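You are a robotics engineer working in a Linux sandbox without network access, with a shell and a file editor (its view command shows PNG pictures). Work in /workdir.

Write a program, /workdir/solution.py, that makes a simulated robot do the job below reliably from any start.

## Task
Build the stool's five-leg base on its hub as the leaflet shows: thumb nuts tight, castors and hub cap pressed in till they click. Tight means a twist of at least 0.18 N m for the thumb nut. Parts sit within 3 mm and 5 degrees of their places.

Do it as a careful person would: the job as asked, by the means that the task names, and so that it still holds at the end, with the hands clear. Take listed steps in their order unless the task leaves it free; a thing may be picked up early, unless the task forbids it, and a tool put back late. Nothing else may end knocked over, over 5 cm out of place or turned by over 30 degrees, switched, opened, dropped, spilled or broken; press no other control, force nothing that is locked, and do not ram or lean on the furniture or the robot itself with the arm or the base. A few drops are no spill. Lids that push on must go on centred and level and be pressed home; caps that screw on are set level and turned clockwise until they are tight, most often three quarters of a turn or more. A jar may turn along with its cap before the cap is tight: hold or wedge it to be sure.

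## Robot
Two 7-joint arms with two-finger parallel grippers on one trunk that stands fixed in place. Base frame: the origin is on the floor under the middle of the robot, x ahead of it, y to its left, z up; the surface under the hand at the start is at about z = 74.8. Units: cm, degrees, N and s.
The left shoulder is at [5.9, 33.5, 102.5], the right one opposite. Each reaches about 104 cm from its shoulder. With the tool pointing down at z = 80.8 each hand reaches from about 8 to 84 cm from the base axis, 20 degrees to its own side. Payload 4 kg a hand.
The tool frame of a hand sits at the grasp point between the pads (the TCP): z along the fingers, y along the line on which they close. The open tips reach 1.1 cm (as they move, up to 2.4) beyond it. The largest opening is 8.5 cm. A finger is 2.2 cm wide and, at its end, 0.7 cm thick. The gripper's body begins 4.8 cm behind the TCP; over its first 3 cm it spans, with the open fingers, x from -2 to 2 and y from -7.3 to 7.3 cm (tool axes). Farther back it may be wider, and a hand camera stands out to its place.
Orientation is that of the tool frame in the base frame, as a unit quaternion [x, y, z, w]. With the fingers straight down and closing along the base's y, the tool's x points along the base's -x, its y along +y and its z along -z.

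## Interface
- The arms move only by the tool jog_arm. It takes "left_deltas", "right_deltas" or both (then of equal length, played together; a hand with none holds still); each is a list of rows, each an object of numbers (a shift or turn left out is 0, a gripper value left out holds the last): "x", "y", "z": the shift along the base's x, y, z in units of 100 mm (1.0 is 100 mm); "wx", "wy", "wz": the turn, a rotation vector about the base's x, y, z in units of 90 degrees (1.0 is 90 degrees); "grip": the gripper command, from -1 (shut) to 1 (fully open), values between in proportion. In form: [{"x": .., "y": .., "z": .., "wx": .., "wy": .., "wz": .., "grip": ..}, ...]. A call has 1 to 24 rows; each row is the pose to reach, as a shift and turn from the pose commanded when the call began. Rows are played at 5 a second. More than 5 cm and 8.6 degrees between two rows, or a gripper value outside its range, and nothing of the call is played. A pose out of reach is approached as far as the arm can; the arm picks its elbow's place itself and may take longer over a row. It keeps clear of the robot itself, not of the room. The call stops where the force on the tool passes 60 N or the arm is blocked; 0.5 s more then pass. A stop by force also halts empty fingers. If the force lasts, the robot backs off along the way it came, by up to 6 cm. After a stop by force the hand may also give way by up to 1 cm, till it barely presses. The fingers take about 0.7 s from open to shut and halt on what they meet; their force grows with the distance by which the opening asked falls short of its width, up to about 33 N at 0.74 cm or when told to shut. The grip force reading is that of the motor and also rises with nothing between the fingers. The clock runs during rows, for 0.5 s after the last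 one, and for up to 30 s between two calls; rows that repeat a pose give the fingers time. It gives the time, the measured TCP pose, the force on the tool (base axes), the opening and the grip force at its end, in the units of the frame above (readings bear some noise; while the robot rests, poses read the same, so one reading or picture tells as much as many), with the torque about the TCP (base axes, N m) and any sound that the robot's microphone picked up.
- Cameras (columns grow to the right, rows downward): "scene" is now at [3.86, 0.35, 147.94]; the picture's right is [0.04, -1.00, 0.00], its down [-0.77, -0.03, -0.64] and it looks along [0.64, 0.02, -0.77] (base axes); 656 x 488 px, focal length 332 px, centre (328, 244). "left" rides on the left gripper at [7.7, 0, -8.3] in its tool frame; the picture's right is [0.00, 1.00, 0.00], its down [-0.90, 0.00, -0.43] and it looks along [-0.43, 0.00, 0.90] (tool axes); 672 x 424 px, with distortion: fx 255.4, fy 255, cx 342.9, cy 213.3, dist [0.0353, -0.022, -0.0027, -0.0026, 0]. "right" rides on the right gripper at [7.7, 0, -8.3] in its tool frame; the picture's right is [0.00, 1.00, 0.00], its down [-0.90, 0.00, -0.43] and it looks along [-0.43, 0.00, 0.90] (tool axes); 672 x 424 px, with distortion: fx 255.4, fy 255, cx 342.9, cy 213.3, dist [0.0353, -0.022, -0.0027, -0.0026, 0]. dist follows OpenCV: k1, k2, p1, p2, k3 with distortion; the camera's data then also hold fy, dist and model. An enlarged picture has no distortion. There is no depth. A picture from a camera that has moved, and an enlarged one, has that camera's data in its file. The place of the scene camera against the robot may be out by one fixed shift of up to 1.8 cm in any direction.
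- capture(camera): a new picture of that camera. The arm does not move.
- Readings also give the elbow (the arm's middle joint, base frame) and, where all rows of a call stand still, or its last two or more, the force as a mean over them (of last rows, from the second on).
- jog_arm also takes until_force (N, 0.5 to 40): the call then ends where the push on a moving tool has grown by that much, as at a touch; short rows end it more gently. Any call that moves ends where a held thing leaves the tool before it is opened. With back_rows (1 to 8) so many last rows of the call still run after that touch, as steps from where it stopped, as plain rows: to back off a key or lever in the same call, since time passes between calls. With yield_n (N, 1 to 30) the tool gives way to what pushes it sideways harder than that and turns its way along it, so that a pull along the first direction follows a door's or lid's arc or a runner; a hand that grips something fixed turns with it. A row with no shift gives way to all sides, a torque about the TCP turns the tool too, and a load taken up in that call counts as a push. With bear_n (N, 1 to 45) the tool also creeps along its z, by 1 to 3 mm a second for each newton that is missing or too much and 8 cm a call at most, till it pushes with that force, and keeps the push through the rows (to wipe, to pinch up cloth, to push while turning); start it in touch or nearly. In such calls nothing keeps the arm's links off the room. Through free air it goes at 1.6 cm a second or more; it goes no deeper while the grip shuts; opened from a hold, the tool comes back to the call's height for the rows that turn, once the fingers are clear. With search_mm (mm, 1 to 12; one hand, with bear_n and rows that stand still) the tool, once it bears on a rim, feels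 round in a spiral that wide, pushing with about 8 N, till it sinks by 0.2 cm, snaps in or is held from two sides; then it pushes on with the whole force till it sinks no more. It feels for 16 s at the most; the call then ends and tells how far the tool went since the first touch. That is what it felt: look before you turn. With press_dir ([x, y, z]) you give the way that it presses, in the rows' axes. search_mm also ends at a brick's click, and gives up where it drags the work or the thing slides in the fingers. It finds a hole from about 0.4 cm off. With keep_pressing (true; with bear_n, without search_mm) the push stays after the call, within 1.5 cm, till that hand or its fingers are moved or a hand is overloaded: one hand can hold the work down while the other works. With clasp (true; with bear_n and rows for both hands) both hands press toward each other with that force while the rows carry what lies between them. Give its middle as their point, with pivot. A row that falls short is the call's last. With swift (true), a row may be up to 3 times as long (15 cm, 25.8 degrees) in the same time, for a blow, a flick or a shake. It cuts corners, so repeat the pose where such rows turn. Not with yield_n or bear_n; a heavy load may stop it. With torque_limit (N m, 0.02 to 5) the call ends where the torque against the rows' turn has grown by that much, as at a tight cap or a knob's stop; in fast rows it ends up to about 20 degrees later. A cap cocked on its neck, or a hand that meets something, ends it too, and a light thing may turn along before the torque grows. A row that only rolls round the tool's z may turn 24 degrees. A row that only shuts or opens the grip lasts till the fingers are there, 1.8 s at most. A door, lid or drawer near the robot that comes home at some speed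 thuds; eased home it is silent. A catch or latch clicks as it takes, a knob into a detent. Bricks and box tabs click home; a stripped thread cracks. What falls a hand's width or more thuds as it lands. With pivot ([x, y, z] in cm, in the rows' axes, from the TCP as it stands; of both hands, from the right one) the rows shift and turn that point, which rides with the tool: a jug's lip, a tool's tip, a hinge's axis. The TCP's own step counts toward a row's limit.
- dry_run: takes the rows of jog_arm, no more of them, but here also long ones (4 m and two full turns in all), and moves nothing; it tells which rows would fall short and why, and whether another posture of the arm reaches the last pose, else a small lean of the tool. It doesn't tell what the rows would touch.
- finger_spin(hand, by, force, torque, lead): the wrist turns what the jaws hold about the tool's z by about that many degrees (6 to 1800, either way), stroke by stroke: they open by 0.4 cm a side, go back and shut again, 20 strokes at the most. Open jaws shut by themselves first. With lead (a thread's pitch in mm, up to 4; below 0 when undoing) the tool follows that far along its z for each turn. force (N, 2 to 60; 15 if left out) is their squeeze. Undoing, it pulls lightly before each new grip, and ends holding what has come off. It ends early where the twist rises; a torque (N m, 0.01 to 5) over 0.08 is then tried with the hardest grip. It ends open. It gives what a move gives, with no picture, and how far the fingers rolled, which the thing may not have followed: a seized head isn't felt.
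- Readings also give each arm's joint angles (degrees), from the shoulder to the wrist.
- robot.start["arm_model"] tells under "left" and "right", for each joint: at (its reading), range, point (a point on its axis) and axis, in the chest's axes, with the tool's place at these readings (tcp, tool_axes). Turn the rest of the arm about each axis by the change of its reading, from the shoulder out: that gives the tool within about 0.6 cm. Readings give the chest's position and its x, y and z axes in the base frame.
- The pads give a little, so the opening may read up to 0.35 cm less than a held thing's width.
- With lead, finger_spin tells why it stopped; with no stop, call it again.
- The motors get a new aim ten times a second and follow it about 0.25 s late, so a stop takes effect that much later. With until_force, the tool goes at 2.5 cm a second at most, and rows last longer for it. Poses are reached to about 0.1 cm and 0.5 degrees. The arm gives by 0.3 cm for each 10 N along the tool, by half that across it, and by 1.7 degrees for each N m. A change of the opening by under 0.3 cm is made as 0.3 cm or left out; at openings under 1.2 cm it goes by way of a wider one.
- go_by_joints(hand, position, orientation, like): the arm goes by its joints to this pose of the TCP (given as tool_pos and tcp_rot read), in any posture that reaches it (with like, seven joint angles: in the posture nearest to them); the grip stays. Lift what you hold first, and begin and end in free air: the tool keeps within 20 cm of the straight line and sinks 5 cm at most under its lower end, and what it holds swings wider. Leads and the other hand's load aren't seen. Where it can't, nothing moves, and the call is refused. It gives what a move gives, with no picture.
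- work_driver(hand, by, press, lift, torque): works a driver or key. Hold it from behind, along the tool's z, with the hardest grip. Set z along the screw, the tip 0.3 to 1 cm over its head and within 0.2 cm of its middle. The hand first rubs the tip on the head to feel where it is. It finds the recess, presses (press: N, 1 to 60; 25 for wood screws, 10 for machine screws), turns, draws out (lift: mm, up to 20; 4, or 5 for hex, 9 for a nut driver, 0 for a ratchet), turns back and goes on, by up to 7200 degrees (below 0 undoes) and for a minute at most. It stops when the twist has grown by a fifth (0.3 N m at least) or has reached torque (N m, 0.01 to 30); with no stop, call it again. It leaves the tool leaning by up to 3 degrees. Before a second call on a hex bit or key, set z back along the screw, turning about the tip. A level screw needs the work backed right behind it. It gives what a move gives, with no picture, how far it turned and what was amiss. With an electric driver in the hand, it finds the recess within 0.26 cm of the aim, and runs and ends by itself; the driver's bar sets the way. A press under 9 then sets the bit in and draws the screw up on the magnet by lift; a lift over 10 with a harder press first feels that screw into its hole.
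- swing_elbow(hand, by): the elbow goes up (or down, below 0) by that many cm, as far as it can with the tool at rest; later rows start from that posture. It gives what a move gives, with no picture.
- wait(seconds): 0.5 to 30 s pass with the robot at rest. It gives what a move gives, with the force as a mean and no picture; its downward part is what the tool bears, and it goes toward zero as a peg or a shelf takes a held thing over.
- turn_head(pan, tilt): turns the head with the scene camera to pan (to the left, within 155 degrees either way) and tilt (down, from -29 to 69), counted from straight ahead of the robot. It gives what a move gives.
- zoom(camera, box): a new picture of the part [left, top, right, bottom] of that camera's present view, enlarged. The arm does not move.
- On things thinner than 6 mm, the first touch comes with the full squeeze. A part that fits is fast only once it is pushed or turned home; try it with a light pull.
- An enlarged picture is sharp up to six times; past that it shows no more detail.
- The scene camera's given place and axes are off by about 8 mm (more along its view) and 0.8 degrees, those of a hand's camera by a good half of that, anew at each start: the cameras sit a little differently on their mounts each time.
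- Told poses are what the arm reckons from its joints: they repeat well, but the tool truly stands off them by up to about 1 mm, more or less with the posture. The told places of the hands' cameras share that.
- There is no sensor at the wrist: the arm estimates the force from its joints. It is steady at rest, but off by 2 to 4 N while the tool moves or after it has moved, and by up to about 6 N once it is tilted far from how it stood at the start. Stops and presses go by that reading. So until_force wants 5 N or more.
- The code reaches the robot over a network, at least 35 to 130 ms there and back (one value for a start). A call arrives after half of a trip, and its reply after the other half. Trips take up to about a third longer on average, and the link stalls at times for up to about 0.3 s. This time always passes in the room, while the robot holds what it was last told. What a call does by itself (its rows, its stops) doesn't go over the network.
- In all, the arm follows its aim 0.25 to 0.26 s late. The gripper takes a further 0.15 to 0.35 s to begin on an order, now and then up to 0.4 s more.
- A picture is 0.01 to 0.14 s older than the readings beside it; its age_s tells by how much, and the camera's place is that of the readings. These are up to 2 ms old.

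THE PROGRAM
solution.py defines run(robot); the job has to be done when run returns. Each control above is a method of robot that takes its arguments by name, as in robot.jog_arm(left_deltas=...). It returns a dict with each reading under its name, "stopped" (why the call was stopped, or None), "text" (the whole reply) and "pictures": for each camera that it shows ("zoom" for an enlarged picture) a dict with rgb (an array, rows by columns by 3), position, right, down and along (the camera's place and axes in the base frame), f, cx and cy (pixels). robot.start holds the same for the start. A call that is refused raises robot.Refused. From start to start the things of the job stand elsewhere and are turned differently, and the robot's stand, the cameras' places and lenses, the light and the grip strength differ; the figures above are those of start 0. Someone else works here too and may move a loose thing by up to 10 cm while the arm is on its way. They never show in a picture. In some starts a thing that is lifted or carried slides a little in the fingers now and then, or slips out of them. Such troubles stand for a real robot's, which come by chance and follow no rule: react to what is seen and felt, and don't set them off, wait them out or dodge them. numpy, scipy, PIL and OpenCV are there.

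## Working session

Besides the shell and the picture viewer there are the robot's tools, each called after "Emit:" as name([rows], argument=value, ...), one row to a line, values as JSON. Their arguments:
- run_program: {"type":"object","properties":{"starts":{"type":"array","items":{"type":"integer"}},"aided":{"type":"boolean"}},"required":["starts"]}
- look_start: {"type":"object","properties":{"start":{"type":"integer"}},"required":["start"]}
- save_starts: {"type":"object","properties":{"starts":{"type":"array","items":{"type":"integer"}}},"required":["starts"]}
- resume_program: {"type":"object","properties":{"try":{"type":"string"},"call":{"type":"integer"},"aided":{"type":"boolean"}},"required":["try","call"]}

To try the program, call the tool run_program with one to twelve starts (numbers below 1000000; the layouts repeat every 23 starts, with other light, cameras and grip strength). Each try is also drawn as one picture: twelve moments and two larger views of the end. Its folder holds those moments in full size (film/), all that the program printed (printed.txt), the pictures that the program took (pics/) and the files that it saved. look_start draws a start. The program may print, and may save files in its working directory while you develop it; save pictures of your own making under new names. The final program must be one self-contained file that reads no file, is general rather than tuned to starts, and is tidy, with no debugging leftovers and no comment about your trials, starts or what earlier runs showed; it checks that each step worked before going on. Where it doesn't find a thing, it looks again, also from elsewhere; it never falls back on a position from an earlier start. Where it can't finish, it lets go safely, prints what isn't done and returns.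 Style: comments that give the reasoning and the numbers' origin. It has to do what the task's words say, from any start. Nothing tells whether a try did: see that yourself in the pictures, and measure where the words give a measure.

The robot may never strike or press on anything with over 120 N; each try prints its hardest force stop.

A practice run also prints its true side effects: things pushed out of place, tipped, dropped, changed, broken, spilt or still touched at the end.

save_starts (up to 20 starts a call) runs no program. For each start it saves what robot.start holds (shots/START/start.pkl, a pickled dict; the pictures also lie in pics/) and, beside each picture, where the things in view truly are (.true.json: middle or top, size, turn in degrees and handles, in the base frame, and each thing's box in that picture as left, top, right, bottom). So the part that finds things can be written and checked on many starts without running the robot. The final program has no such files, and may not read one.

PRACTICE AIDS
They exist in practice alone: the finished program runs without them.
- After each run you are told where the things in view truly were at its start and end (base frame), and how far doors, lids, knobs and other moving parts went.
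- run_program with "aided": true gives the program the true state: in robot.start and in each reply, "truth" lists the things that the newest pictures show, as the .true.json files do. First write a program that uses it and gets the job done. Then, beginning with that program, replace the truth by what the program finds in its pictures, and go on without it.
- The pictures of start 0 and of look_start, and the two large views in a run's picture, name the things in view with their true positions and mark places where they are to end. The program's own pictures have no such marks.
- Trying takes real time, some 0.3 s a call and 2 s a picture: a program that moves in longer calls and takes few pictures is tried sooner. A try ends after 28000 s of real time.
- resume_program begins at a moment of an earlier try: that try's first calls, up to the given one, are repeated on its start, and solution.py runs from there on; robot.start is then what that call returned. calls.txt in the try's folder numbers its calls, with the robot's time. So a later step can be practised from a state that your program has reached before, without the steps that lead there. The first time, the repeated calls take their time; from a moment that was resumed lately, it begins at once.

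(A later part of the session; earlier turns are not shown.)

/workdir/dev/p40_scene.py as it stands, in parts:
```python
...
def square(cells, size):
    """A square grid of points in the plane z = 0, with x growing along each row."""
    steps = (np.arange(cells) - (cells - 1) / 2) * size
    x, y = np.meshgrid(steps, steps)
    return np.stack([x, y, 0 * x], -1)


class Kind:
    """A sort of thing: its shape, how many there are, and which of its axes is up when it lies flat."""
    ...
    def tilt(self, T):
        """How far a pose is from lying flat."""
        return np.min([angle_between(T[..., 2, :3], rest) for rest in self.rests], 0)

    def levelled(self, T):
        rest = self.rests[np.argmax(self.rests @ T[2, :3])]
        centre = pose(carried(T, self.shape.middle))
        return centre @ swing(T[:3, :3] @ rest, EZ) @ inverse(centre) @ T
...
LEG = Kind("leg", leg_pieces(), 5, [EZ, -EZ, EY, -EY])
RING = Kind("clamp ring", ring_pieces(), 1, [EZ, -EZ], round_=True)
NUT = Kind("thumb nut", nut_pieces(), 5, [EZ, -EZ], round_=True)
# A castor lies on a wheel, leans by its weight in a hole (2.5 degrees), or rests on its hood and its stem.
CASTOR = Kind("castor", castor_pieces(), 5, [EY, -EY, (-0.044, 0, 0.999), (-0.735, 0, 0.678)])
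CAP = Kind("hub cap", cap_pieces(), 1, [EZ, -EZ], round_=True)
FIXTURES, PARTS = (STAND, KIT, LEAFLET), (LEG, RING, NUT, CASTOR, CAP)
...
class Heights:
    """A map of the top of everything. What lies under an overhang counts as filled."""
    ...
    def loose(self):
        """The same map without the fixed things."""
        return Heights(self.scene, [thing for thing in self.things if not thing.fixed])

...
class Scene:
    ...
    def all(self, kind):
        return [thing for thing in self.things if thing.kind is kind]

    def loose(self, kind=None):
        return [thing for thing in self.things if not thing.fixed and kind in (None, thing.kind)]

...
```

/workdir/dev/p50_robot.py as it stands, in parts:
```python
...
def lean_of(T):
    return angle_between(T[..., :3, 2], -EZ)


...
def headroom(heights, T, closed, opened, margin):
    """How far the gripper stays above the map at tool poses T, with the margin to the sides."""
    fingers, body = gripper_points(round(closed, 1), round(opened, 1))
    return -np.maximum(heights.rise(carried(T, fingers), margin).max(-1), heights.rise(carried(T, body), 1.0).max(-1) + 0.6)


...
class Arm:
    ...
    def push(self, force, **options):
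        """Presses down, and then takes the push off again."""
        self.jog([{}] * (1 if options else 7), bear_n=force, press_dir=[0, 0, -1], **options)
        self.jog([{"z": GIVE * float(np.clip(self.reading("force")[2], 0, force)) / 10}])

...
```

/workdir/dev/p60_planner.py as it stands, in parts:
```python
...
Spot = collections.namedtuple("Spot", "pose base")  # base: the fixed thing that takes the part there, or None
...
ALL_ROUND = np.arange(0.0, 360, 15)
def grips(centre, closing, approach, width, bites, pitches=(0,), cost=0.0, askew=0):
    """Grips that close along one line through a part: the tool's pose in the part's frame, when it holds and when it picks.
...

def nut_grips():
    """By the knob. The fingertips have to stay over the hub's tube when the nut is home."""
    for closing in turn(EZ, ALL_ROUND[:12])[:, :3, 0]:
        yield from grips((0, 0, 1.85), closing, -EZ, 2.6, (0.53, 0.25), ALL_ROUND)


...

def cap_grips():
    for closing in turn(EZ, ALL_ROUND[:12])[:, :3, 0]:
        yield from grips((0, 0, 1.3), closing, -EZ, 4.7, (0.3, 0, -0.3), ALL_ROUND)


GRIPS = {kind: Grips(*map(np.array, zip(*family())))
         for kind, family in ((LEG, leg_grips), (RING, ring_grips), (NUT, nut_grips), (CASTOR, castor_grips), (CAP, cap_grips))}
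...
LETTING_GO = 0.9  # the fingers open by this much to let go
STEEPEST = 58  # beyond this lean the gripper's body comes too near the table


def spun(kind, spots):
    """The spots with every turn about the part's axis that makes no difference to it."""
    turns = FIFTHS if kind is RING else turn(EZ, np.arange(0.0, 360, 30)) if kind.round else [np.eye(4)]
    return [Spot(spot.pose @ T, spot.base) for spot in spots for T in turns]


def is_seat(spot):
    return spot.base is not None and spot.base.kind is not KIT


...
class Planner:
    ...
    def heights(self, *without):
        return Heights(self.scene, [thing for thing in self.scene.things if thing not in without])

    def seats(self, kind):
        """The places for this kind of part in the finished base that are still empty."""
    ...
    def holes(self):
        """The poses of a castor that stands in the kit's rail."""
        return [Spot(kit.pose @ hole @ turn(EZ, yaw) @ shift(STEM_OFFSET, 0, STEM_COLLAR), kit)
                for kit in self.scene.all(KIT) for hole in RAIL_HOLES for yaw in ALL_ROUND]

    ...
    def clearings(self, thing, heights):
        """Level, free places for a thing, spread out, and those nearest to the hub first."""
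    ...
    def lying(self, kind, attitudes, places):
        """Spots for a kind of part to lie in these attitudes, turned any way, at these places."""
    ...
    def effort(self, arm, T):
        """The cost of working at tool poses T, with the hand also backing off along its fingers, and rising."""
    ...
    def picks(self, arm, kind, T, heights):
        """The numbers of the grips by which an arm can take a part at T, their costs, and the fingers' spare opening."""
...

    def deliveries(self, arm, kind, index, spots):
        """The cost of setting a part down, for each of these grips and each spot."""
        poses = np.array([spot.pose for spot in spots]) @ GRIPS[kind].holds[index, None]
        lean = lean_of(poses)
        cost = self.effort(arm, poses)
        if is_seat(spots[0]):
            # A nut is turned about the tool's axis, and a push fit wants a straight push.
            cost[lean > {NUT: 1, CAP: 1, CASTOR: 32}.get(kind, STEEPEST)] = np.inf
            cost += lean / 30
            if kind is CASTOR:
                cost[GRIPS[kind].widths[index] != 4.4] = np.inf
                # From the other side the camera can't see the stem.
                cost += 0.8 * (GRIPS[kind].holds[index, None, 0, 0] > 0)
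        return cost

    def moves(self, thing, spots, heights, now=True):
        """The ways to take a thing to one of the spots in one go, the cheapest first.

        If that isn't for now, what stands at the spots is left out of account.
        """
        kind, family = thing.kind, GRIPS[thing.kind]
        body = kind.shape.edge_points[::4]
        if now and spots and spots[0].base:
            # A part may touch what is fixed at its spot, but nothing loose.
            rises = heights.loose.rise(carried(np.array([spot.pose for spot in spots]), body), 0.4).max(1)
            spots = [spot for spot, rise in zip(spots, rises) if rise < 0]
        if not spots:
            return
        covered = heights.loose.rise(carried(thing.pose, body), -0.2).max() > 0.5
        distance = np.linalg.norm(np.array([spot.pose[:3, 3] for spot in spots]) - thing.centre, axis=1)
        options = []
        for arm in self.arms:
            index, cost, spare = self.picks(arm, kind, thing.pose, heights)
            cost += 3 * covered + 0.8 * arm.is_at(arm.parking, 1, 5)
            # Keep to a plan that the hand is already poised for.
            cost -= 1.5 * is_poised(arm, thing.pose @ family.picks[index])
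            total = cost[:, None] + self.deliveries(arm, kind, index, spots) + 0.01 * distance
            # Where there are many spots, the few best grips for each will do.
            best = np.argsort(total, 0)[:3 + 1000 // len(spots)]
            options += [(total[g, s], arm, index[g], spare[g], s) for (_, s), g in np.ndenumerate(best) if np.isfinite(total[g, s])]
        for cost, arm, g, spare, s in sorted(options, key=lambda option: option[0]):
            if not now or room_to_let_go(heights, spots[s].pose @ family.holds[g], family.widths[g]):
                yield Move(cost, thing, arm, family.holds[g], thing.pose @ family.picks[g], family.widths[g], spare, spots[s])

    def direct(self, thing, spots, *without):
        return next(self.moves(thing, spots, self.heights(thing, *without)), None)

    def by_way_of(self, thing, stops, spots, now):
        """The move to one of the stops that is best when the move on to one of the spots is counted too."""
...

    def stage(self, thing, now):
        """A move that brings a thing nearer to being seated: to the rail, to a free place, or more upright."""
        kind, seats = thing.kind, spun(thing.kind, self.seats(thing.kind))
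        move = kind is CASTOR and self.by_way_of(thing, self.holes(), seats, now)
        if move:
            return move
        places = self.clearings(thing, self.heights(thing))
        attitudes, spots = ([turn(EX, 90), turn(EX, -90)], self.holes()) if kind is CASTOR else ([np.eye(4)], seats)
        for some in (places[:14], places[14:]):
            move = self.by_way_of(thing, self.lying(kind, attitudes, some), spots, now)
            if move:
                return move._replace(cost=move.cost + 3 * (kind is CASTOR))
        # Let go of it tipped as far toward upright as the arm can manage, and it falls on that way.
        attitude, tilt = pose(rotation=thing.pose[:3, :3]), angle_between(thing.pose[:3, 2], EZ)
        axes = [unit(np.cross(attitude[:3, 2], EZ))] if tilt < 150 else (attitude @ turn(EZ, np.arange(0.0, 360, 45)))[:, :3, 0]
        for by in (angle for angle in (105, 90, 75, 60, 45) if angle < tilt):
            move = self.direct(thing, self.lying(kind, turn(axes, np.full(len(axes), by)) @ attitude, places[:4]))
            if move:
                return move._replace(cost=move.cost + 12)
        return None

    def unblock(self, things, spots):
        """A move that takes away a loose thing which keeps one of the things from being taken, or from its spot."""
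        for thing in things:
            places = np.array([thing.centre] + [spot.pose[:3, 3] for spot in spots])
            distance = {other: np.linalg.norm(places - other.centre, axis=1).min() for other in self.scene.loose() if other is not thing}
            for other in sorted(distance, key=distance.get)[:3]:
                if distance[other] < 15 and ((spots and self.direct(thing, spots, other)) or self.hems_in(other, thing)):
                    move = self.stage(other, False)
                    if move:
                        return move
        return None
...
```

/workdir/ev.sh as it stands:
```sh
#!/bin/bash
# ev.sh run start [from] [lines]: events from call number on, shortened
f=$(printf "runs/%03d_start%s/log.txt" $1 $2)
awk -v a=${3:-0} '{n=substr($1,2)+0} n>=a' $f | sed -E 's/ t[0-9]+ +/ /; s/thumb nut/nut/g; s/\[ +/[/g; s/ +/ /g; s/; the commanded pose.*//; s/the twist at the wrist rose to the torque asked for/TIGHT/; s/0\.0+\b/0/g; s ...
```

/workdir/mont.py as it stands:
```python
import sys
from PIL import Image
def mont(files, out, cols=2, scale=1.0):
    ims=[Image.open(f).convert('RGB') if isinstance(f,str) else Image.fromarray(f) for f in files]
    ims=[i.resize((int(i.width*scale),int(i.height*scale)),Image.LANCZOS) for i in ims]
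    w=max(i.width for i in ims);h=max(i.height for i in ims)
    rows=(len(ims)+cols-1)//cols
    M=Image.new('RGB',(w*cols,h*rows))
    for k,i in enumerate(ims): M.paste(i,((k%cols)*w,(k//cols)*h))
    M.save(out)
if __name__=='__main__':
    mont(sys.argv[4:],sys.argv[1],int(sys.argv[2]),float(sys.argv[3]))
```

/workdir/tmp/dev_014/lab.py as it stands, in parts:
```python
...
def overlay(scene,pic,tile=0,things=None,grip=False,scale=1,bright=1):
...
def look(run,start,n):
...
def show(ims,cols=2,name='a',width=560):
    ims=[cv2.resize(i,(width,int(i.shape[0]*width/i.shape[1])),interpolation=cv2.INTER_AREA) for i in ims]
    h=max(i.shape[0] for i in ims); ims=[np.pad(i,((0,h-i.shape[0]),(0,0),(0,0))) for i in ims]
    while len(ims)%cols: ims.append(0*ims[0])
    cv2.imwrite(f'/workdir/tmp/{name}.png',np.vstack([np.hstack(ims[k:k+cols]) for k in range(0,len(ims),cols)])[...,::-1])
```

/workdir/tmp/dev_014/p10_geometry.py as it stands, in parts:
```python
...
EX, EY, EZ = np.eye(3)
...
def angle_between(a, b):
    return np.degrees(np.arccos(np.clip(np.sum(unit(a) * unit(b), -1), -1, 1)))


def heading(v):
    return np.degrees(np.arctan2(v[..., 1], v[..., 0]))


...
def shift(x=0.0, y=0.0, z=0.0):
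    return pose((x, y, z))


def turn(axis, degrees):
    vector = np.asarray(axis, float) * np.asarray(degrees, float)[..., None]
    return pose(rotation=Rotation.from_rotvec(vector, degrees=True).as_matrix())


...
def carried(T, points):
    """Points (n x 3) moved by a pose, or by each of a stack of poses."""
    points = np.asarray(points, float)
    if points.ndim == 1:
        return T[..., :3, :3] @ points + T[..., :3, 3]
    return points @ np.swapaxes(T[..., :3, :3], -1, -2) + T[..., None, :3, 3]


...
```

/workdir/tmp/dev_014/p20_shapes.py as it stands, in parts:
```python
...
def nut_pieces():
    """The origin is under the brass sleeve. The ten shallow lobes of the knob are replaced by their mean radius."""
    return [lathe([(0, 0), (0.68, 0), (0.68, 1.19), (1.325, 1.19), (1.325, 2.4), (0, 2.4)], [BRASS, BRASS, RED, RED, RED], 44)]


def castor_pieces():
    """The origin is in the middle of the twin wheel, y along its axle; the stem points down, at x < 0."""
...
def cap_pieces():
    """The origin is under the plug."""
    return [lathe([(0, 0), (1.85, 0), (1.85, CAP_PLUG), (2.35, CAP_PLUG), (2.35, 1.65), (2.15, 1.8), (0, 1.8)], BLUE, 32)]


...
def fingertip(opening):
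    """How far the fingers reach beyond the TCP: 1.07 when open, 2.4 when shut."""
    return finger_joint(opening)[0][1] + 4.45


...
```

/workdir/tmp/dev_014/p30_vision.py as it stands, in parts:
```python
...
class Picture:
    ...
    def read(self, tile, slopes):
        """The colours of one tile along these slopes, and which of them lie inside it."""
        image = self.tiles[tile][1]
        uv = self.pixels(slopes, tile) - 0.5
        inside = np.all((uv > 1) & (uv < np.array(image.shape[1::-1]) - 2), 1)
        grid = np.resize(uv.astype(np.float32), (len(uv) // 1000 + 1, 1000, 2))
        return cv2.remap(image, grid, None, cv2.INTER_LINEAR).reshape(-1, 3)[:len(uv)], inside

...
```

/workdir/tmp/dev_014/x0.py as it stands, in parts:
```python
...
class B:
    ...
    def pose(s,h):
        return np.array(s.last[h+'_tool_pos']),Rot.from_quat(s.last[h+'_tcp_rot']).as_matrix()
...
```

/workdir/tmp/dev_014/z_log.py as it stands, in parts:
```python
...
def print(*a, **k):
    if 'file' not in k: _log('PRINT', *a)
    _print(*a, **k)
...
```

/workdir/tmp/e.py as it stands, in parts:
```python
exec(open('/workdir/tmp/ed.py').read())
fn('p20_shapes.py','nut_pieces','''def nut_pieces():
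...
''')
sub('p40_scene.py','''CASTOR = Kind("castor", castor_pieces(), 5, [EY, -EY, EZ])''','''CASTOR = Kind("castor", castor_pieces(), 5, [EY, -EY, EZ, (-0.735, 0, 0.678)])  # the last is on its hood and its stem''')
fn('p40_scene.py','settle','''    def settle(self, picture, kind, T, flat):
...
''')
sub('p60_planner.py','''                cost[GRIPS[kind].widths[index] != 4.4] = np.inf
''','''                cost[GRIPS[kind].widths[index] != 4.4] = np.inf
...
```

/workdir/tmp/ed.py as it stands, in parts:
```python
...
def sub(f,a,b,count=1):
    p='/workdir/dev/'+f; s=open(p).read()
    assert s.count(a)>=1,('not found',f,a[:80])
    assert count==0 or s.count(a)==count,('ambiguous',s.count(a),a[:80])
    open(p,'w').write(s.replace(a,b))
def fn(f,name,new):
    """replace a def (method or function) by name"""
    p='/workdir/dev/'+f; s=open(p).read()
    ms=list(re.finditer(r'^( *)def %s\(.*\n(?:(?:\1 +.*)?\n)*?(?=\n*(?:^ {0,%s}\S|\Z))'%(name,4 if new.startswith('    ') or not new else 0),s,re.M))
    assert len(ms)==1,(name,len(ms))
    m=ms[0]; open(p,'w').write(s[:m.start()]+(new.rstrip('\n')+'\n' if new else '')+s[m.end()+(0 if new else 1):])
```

```bash
cd /workdir && ./ev.sh 15 31 690 70 170
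```

```text
#693 TRANSFER right castor[42.4 -25.1 78.7]/3 e0.78 -> leg[34. 11. 83.] c-1.1 w4.4+2.0 lean 3/0
#699 between True e0.73 [0.01 0.03 0 ] 1.3 true[0 0.1 -0.06]/3
#704 in hand [0.04 -0.05 -0.02 0.11 0.31 -0.34] goal [0.04 0.01 0 ] true[-0.1 0.06 -0.13]/0
#707 lower True [-0.03 -0.05 0.21 0.32 0.09 -0.12] F [0.3, 0, -0.5]
#708 heard snap
#713 sits True e0.58 [0.05 0 0.09] 0.5 true[0.01 0.01 -0.05]/0
#713 inspect right hub cap[71.8 -14.2 74.9]/0 e0.32 -> free[71. -19. 74.] c0.7 w4.7+2.0 lean 15/15
#718 TRANSFER right hub cap[71.8 -14.3 74.9]/0 e0.94 -> free[71. -19. 74.] c-0.8 w4.7+2.0 lean 15/15
#724 between True e0.95 [0.02 -0.02 0.06] 0.6 
#729 in hand [0.15 -0.05 -0.02 0.07 -0.98 0.02] goal [0 0 0.] 
#732 lower True [0.03 -0.03 0.08 0.05 -0.17 -0.36] F [-0.2, -0.5, -0.3]
#736 inspect right castor[67. -12.4 76.8]/128 e0.63 -> free[69. 15. 78.] c14.6 w4.4+2.0 lean 8/52
#741 TRANSFER right castor[67. -12.4 76.8]/128 e0.79 -> free[69. 15. 78.] c13.2 w4.4+2.0 lean 8/52
#747 between True e0.71 [0.01 0.06 0.04] 0.1 true[-0.11 -0.03 -0.07]/128
#753 in hand [-0.05 -0.03 -0.03 0.38 0.58 -0.38] goal [0 0 0.] true[-0.13 0.16 -0.2 ]/68
#756 lower True [-0.02 0.05 0.07 -0.09 -0.26 -0.02] F [-4.3, -1.5, 2.8]
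#760 refresh 0s new castor[69. 15.7 76.8]/128 e0.76; gone castor[68.8 13.8 77.2]
#760 inspect left castor[69. 15.7 76.8]/128 e0.76 -> free[69. 13. 79.] c16.4 w4.4+2.0 lean 53/52
#768 TRANSFER left castor[69. 15.7 76.8]/128 e0.83 -> free[69. 13. 79.] c14.2 w4.4+2.0 lean 53/52
#774 between True e0.85 [-0.02 0.05 0.1 ] 0.4 true[-0.08 0.07 -0.08]/128
#780 in hand [-0.05 0.06 -0.09 -0.09 -0.48 -0.25] goal [0 0 0.] true[-0.15 -0.04 -0.12]/23
#783 lower True [0.01 -0.07 0.1 0.3 -0.08 0.36] F [-3.3, -1.5, -0.8]
#787 refresh 1s new castor[70.5 1. 77.3]/147 e0.35; gone castor[68.8 13.8 77.9]
#787 PRINT there is no way to go on with the castor
#788 look everywhere; missing []
#797 refresh 1s new castor[70.2 2.7 76.9]/123 e0.37; gone castor[70.5 1. 77.3]
#797 table 20 ['hub[51.6 -0.6 77.8]/0 e0.23', 'kit[51.8 -33.4 75.6]/0 e0.41', 'leaflet[84.9 0.4 87.2]/0 e0.42']
#797 inspect left castor[70.2 2.7 76.9]/123 e0.37 -> free[69. 13. 78.] c16.8 w4.4+2.0 lean 48/57
#803 TRANSFER left castor[70.3 2.6 76.9]/124 e0.79 -> free[69. 13. 78.] c16.3 w4.4+0.8 lean 49/56
#810 between True e0.82 [-0.04 0.04 0.1 ] 0.4 true[-0.11 0.19 0.12]/124
#816 in hand [0.03 0.03 -0.04 0.01 -0.23 -0.12] goal [0 0 0.] true[-0.12 0.09 -0.07]/19
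#819 lower True [-0.01 -0.02 0.09 0.31 -0.06 -0.32] F [-2.7, -1.2, -0.5]
#823 inspect left castor[68.8 13.8 76.8]/19 e0.39 -> leg[70 -1. 83.] c1.8 w4.4+2.0 lean 4/15
#830 refresh 0s new castor[68.7 13.8 75.6]/44 e0.74; gone castor[68.8 13.8 76.8]
#830 inspect left castor[68.7 13.8 75.6]/44 e0.74 -> leg[70 -1. 83.] c3.0 w4.4+2.0 lean 14/30
#835 inspect right castor[68.7 13.9 75.5]/47 e0.74 -> leg[70 -1. 83.] c4.0 w4.4+2.0 lean 32/15
#843 TRANSFER right castor[68.7 13.9 75.5]/47 e0.74 -> leg[70 -1. 83.] c1.7 w4.4+2.0 lean 32/15
#849 between True e0.79 [-0.02 0.03 0.04] 1.5 true[-0.13 0.19 0.04]/48
#855 in hand [-0.05 0.03 0.62 0.3 1.63 0.18] goal [0.01 -0.08 0 ] true[-0.3 0.15 0.01]/0
#858 lower True [-0.02 0.01 0.26 -0.08 0.08 0.13] F [0.1, -0.4, -1.5]
#859 heard snap
#864 sits True e0.78 [-0.04 0.01 0.04] 1.7 true[-0.22 0.12 -0.05]/0
#864 inspect right hub cap[71.3 -18.9 74.9]/0 e0.81 -> hub[50 -1. 81.] c0.4 w4.7+2.0 lean 0/0
#865 short row 9, 10, 11, 12 (row 9: joint 7 at its end (1 is at the shoulder); short by 2.2 cm and 110 degrees; another posture of the arm reaches the last pose)
#866 inspect right hub cap[71.3 -18.9 74.9]/0 e0.81 -> hub[50 -1. 81.] c0.4 w4.7+2.0 lean 0/0
#872 TRANSFER right hub cap[71.2 -18.8 74.9]/0 e0.88 -> hub[50 -1. 81.] c-1.1 w4.7+2.0 lean 0/0
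#878 between True e0.94 [0 0.04 0.1 ] 1.2 
#883 in hand [-0.03 -0.03 -0.11 0.17 -1.08 0.01] goal [0.03 0.01 0 ] 
#886 lower True [-0.01 0.01 0.35 -0.17 -0.24 0.11] F [-0.2, 1.1, 1.9]
#887 heard snap
#892 sits True e0.89 [0 0.01 0.22] 1.5 
#895 PRINT The base is built.
#895 end real 1473 s
```

```bash
cd /workdir && cat > tmp/c2.py <<'E'
exec(open('/workdir/dev/lab.py').read())
ims=[]
for s,n in ((31,741),(31,753),(31,760),(31,780),(31,787),(31,803)):
    sc,pic,d=look(15,s,n)
    th=min(sc.all(CASTOR),key=lambda t:np.linalg.norm(t.centre-d['tool'][:3,3])+20*t.fixed)
    ims.append(overlay(sc,pic,1 if n!=787 else 0,[th],bright=1.5))
    print(n,th.pose[2,:3],th.pose[:3,3],th.pose[:3,1])
show(ims,3,width=440)
E
python tmp/c2.py; sed -n '783,786p' runs/015_start31/calls.log | cut -c1-200
```

```text
741 [ 0.79  0.01 -0.61] [ 67.6  -11.44  76.02] [ 0.84 -0.54  0.01]
753 [ 0.93 -0.    0.37] [68.94 14.99 79.05] [ 1.   -0.06 -0.  ]
760 [0.93 0.   0.37] [68.82 14.99 77.81] [ 1.   -0.05  0.  ]
780 [ 0.39 -0.    0.92] [68.75 13.27 80.41] [-1.    0.08 -0.  ]
787 [0.4  0.   0.92] [68.72 13.31 79.23] [-1.    0.07  0.  ]
803 [-0.84  0.01 -0.55] [70.09  3.77 76.01] [-1.   -0.09  0.01]
783 t2133 jog_arm left 5 {'until_force': 6} p[68.76, 13.75, 79.73] F[-3.3, -1.5, -0.8] T[0.12, -0.41, 0.4] w4.4 q[-1, 68, 7, 58, -60, 76, -54] stopped in row 5 (left hand): the force on the tool chang
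784 t2134 jog_arm left 1  grip 5.3 p[68.75, 13.75, 79.72] F[-3.2, -1.5, -1.1] T[0.1, -0.41, 0.39] w5.33 q[-1, 68, 7, 58, -60, 76, -54]  
785 t2137 jog_arm left 10  p[69.06, 20.02, 84.79] F[-2.0, -1.5, -1.8] T[0.1, -0.31, 0.18] w5.33 q[-7, 65, 8, 55, -57, 84, -56]  
786 t2137 capture   {'camera': 'left'}  {'taken': ''}
```

View /workdir/tmp/a.png

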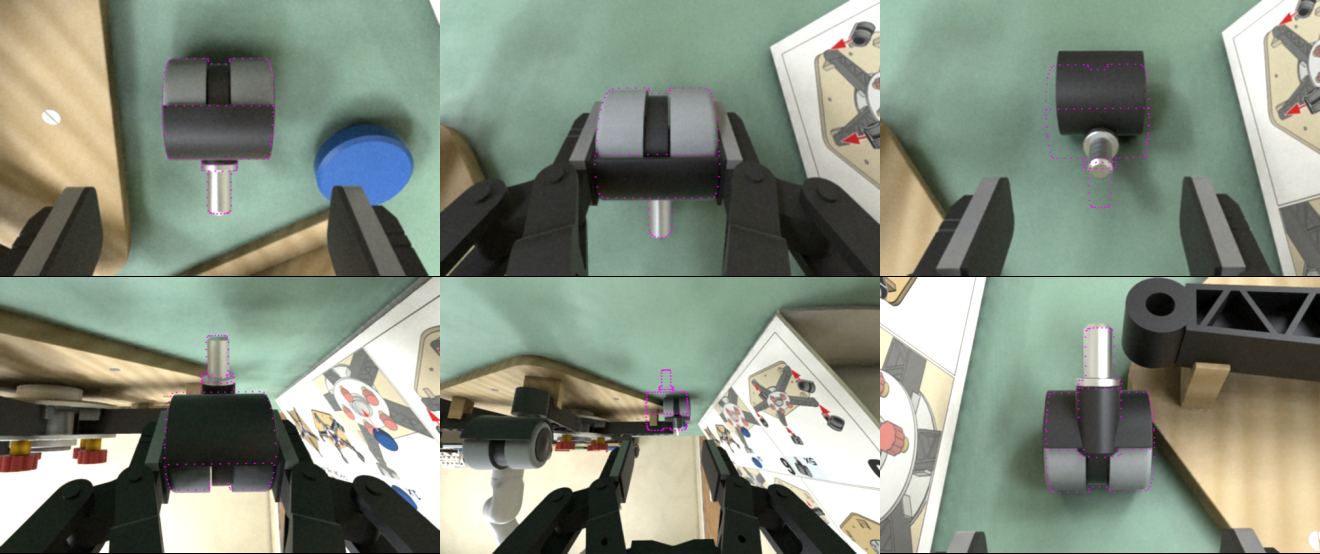

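```bash
cd /workdir && python - <<'E'
exec(open('tmp/ed.py').read())
fn('p60_planner.py','grips','''def grips(centre, closing, approach, width, bites, pitches=(0,), cost=0.0, askew=0, aside=0):
    """Grips that close along one line through a part: the tool's pose in the part's frame, when it holds and when it picks.

    A bite is how far the fingertips reach past that line; the first is the best. The tool is pitched about
    the line, and the pads may stand aside of it. Askew, the tool is also rolled when it picks, and the closing
    pads turn the part square.
    """
    frame = pose(centre, np.column_stack([np.cross(closing, approach), closing, approach]))
    for (rank, bite), pitch, flip in itertools.product(enumerate(bites), pitches, (0, 180)):
        at, back = frame @ turn(EY, pitch), shift(aside, 0, bite - fingertip(width)) @ turn(EZ, flip)
        yield at @ back, at @ turn(EX, askew) @ back, width, cost + 0.4 * rank
''')
fn('p60_planner.py','nut_grips','''def round_grips(height, width, bites, low_height):
    """Across the widest part of a nut or the cap.

    When it lies upside down, only the pads' corners can get at it from the side; low_height is for those.
    """
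    for closing in turn(EZ, ALL_ROUND[:12])[:, :3, 0]:
        yield from grips((0, 0, height), closing, -EZ, width, bites, ALL_ROUND)
        for side in (1, -1):
            yield from grips((0, 0, low_height), closing, EZ, width, (0.25,), side * np.array([30, 45, 60]), 0.5, aside=0.75 * side)


def nut_grips():
    """By the knob. The fingertips have to stay over the hub's tube when the nut is home."""
    return round_grips(1.85, 2.6, (0.53, 0.25), 1.7)
''')
fn('p60_planner.py','cap_grips','''def cap_grips():
    return round_grips(1.3, 4.7, (0.3, 0, -0.3), 1.15)
''')
sub('p60_planner.py','STEEPEST = 58  # beyond this lean the gripper\'s body comes too near the table\n','''STEEPEST = 66  # beyond this lean the gripper's body comes too near the table
# A part is turned over in stages, and only let go where it lies still, so that it doesn't roll away.
# These are the directions in the part that are up at each stage, the last stage first.
STAGES = {LEG: [[EZ]], RING: [[EZ]], NUT: [[EZ], [EX]], CAP: [[EZ], [EX]], CASTOR: [[EY, -EY], [ON_ITS_HOOD, EX]]}
''')
fn('p60_planner.py','lying','''    def lying(self, kind, ups, places, lift=0):
        """Spots for a kind of part to lie with one of these directions in it pointing up, turned any way, at these places."""
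        spots = []
        for attitude in (swing(up, EZ) for up in ups):
            middle, low = carried(attitude, kind.shape.middle), carried(attitude, kind.shape.corners)[:, 2].min()
            base = turn(EZ, np.arange(0.0, 360, 30)) @ shift(-middle[0], -middle[1], lift - low) @ attitude
            spots += [Spot(T, None) for place in places for T in pose(place) @ base]
        return spots
''')
fn('p60_planner.py','stage','''    def stage(self, thing, now):
        """A move that brings a thing nearer to being seated: to the rail, to a free place, or more upright."""
        kind, spots = thing.kind, spun(thing.kind, self.seats(thing.kind))
        if kind is CASTOR:
            move, spots = self.by_way_of(thing, self.holes(), spots, now), self.holes()
            if move:
                return move
        places = self.clearings(thing, self.heights(thing))
        # If it can't be turned at all where it is, it first goes to a more open place as it lies.
        as_it_lies = [kind.levelled(thing.pose)[2, :3]]
        for count, ups in enumerate(STAGES[kind] + [as_it_lies], kind is CASTOR):
            if kind is LEG and ups is as_it_lies:
                return self.tip_over(thing, places)
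            for some in (places[:14], places[14:]):
                move = self.by_way_of(thing, self.lying(kind, ups, some), spots, now)
                if move:
                    return move._replace(cost=move.cost + 3 * count)
            spots = spots + self.lying(kind, ups, places[::3])
        return None

    def tip_over(self, leg, places):
        """A leg can't be rolled by a quarter turn in the fingers, so it is let go just past its balance and falls on."""
        tilt = angle_between(leg.pose[:3, 2], EZ)
        # Its section of 3.2 by 2.4 cm balances at 53 degrees from flat. The lower finger needs room under it.
        for angle, lift in ((30, 0), (42, 0.2), (118, 0.8)):
            ups = carried(turn(EX, np.array([angle, -angle])), EZ)
            move = tilt > angle + 15 and self.direct(leg, self.lying(LEG, ups, places, lift))
            if move:
                return move._replace(cost=move.cost + 8)
        return None
''')
sub('p60_planner.py','''        if now and spots and spots[0].base:
            # A part may touch what is fixed at its spot, but nothing loose.
''','''        if now and spots:
            # A part may touch what is fixed at its spot, but nothing loose.
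''')
sub('p60_planner.py','spots = [spot for spot, rise in zip(spots, rises) if rise < 0]','spots = [spot for spot, rise in zip(spots, rises) if rise < 0 or not spot.base]')
fn('p60_planner.py','deliveries','''    def deliveries(self, arm, kind, index, spots):
        """The cost of setting a part down, for each of these grips and each spot."""
        family = GRIPS[kind]
        poses = np.array([spot.pose for spot in spots]) @ family.holds[index, None]
        lean = lean_of(poses)
        # In a seat, a nut is turned about the tool's axis, and a push fit wants a straight push.
        seating = np.where(lean > {NUT: 1, CAP: 1, CASTOR: 32}.get(kind, STEEPEST), np.inf, lean / 30)
        if kind is CASTOR:
            # It is pressed in by its wheels, and best with the camera on the side of its stem.
            seating += np.where(family.widths[index] == 4.4, 0.8 * (family.holds[index, 0, 0] > 0), np.inf)[:, None]
        cost = np.where([is_seat(spot) for spot in spots], seating, 0)
        cost[np.isfinite(cost)] += self.effort(arm, poses[np.isfinite(cost)])
        return cost
''')
sub('p40_scene.py','''# A castor lies on a wheel, leans by its weight in a hole (2.5 degrees), or rests on its hood and its stem.
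CASTOR = Kind("castor", castor_pieces(), 5, [EY, -EY, (-0.044, 0, 0.999), (-0.735, 0, 0.678)])
''','''# A castor lies on a wheel's face, leans by its weight in a hole (2.5 degrees), rests on its hood and its stem,
# on its neck, or on its treads with its neck or its hood as a prop.
ON_ITS_HOOD = np.array([-0.735, 0, 0.678])
CASTOR = Kind("castor", castor_pieces(), 5, [EY, -EY, (-0.044, 0, 0.999), ON_ITS_HOOD, EX, (0.79, 0, -0.613), (-0.83, 0, -0.558)])
''')
sub('p40_scene.py','''        return np.min([angle_between(T[..., 2, :3], rest) for rest in self.rests], 0)

    def levelled(self, T):
        rest = self.rests[np.argmax(self.rests @ T[2, :3])]
''','''        return angle_between(T[..., 2, :3], self.nearest_rest(T))

    def nearest_rest(self, T):
        up = T[..., 2, :3]
        # A round thing's rests are given for one side of it, and hold all round.
        around = turn(EZ, heading(up) * self.round)[..., :3, :3]
        rests = self.rests @ np.swapaxes(around, -1, -2)
        best = np.argmax(np.sum(rests * up[..., None, :], -1), -1)
        return np.take_along_axis(rests, best[..., None, None], -2)[..., 0, :]

    def levelled(self, T):
        rest = self.nearest_rest(T)
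''')
sub('p40_scene.py','NUT = Kind("thumb nut", nut_pieces(), 5, [EZ, -EZ], round_=True)','NUT = Kind("thumb nut", nut_pieces(), 5, [EZ, -EZ, EX, (0.906, 0, 0.423)], round_=True)  # the last: on its knob and its sleeve')
sub('p40_scene.py','CAP = Kind("hub cap", cap_pieces(), 1, [EZ, -EZ], round_=True)','CAP = Kind("hub cap", cap_pieces(), 1, [EZ, -EZ, EX], round_=True)')
exec(open('/workdir/dev/lab.py').read())
print(NUT.tilt(turn(EY,np.array([10.,70,100,170]))@turn(EZ,33)),CASTOR.tilt(turn(EX,80)), NUT.levelled(turn(EX,70)@turn(EZ,33))[2])
for k in (NUT,CAP):
    T=turn(EX,180); T=shift(50,-20,74-carried(T,k.shape.corners)[:,2].min())@T
    sc=Scene(); sc.table_height=74; H=Heights(sc,[])
    P=T@GRIPS[k].picks; hr=headroom(H,P,GRIPS[k].widths[0],GRIPS[k].widths[0]+2,.6); ln=lean_of(P)
    print(k.name,len(P),[(int(l),int(((hr>.12)&(abs(ln-l)<1)).sum()),hr[abs(ln-l)<1].max().round(2)) for l in (0,15,30,45,60)])
E
```

```text
[10.    5.03 10.   10.  ] 10.000000000649905 [ 0.49  0.76  0.42 -0.1 ]
thumb nut 1296 [(0, 24, np.float64(0.3)), (15, 0, np.float64(0.02)), (30, 48, np.float64(0.31)), (45, 48, np.float64(0.28)), (60, 24, np.float64(0.27))]
hub cap 1872 [(0, 72, np.float64(0.8)), (15, 96, np.float64(0.51)), (30, 96, np.float64(0.26)), (45, 48, np.float64(0.23)), (60, 24, np.float64(0.22))]
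```

```bash
cd /workdir; ls; ls dev tmp | head -100; wc -l dev/p*.py; cat mk.sh
```

```text
__pycache__
dev
ev.sh
mk.sh
mont.py
pics
runs
sh.py
shots
solution.py
start0
tmp
dev:
fit0.py
k0.py
lab.py
models0.py
p00_head.py
p10_geometry.py
p20_shapes.py
p30_vision.py
p40_scene.py
p50_robot.py
p60_planner.py
p70_job.py
v0.py
x0.py
x1.py
x2.py
z_log.py

tmp:
a.png
a.py
b.png
c.png
c1.py
c2.py
c3.py
c4.py
cal4.pkl
calls.log
cols.pkl
dev_014
e.py
e10.py
e11.py
ed.py
h0_left0.png
h0_left1.png
h0_left2.png
h0_right0.png
h0_right1.png
h0_right2.png
h0_right3.png
h0_right4.png
h0_right5.png
h10_left0.png
h10_left1.png
h10_left2.png
h10_right0.png
h10_right1.png
h10_right2.png
h10_right3.png
h10_right4.png
h10_right5.png
h11_left0.png
h11_left1.png
h11_left2.png
h11_right0.png
h11_right1.png
h11_right2.png
h11_right3.png
h11_right4.png
h11_right5.png
h1_left0.png
h1_left1.png
h1_left2.png
h1_right0.png
h1_right1.png
h1_right2.png
h1_right3.png
h1_right4.png
h1_right5.png
h2_left0.png
h2_left1.png
h2_left2.png
h2_right0.png
h2_right1.png
h2_right2.png
h2_right3.png
h2_right4.png
h2_right5.png
h4_left0.png
h4_left1.png
h4_left2.png
h4_right0.png
h4_right1.png
h4_right2.png
h4_right3.png
h4_right4.png
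h4_right5.png
h5_left0.png
h5_left1.png
h5_left2.png
h5_right0.png
h5_right1.png
h5_right2.png
h5_right3.png
h5_right4.png
h5_right5.png
h6_left0.png
    14 dev/p00_head.py
   182 dev/p10_geometry.py
   139 dev/p20_shapes.py
   214 dev/p30_vision.py
   375 dev/p40_scene.py
   278 dev/p50_robot.py
   351 dev/p60_planner.py
   416 dev/p70_job.py
  1969 total
#!/bin/bash
# mk.sh [final]
cd /workdir; cat dev/p[0-9][0-9]_*.py > solution.py
[ "$1" == final ] || cat dev/z_log.py >> solution.py
python -m py_compile solution.py && wc -l solution.py; python -m pyflakes solution.py 2>/dev/null | head
```

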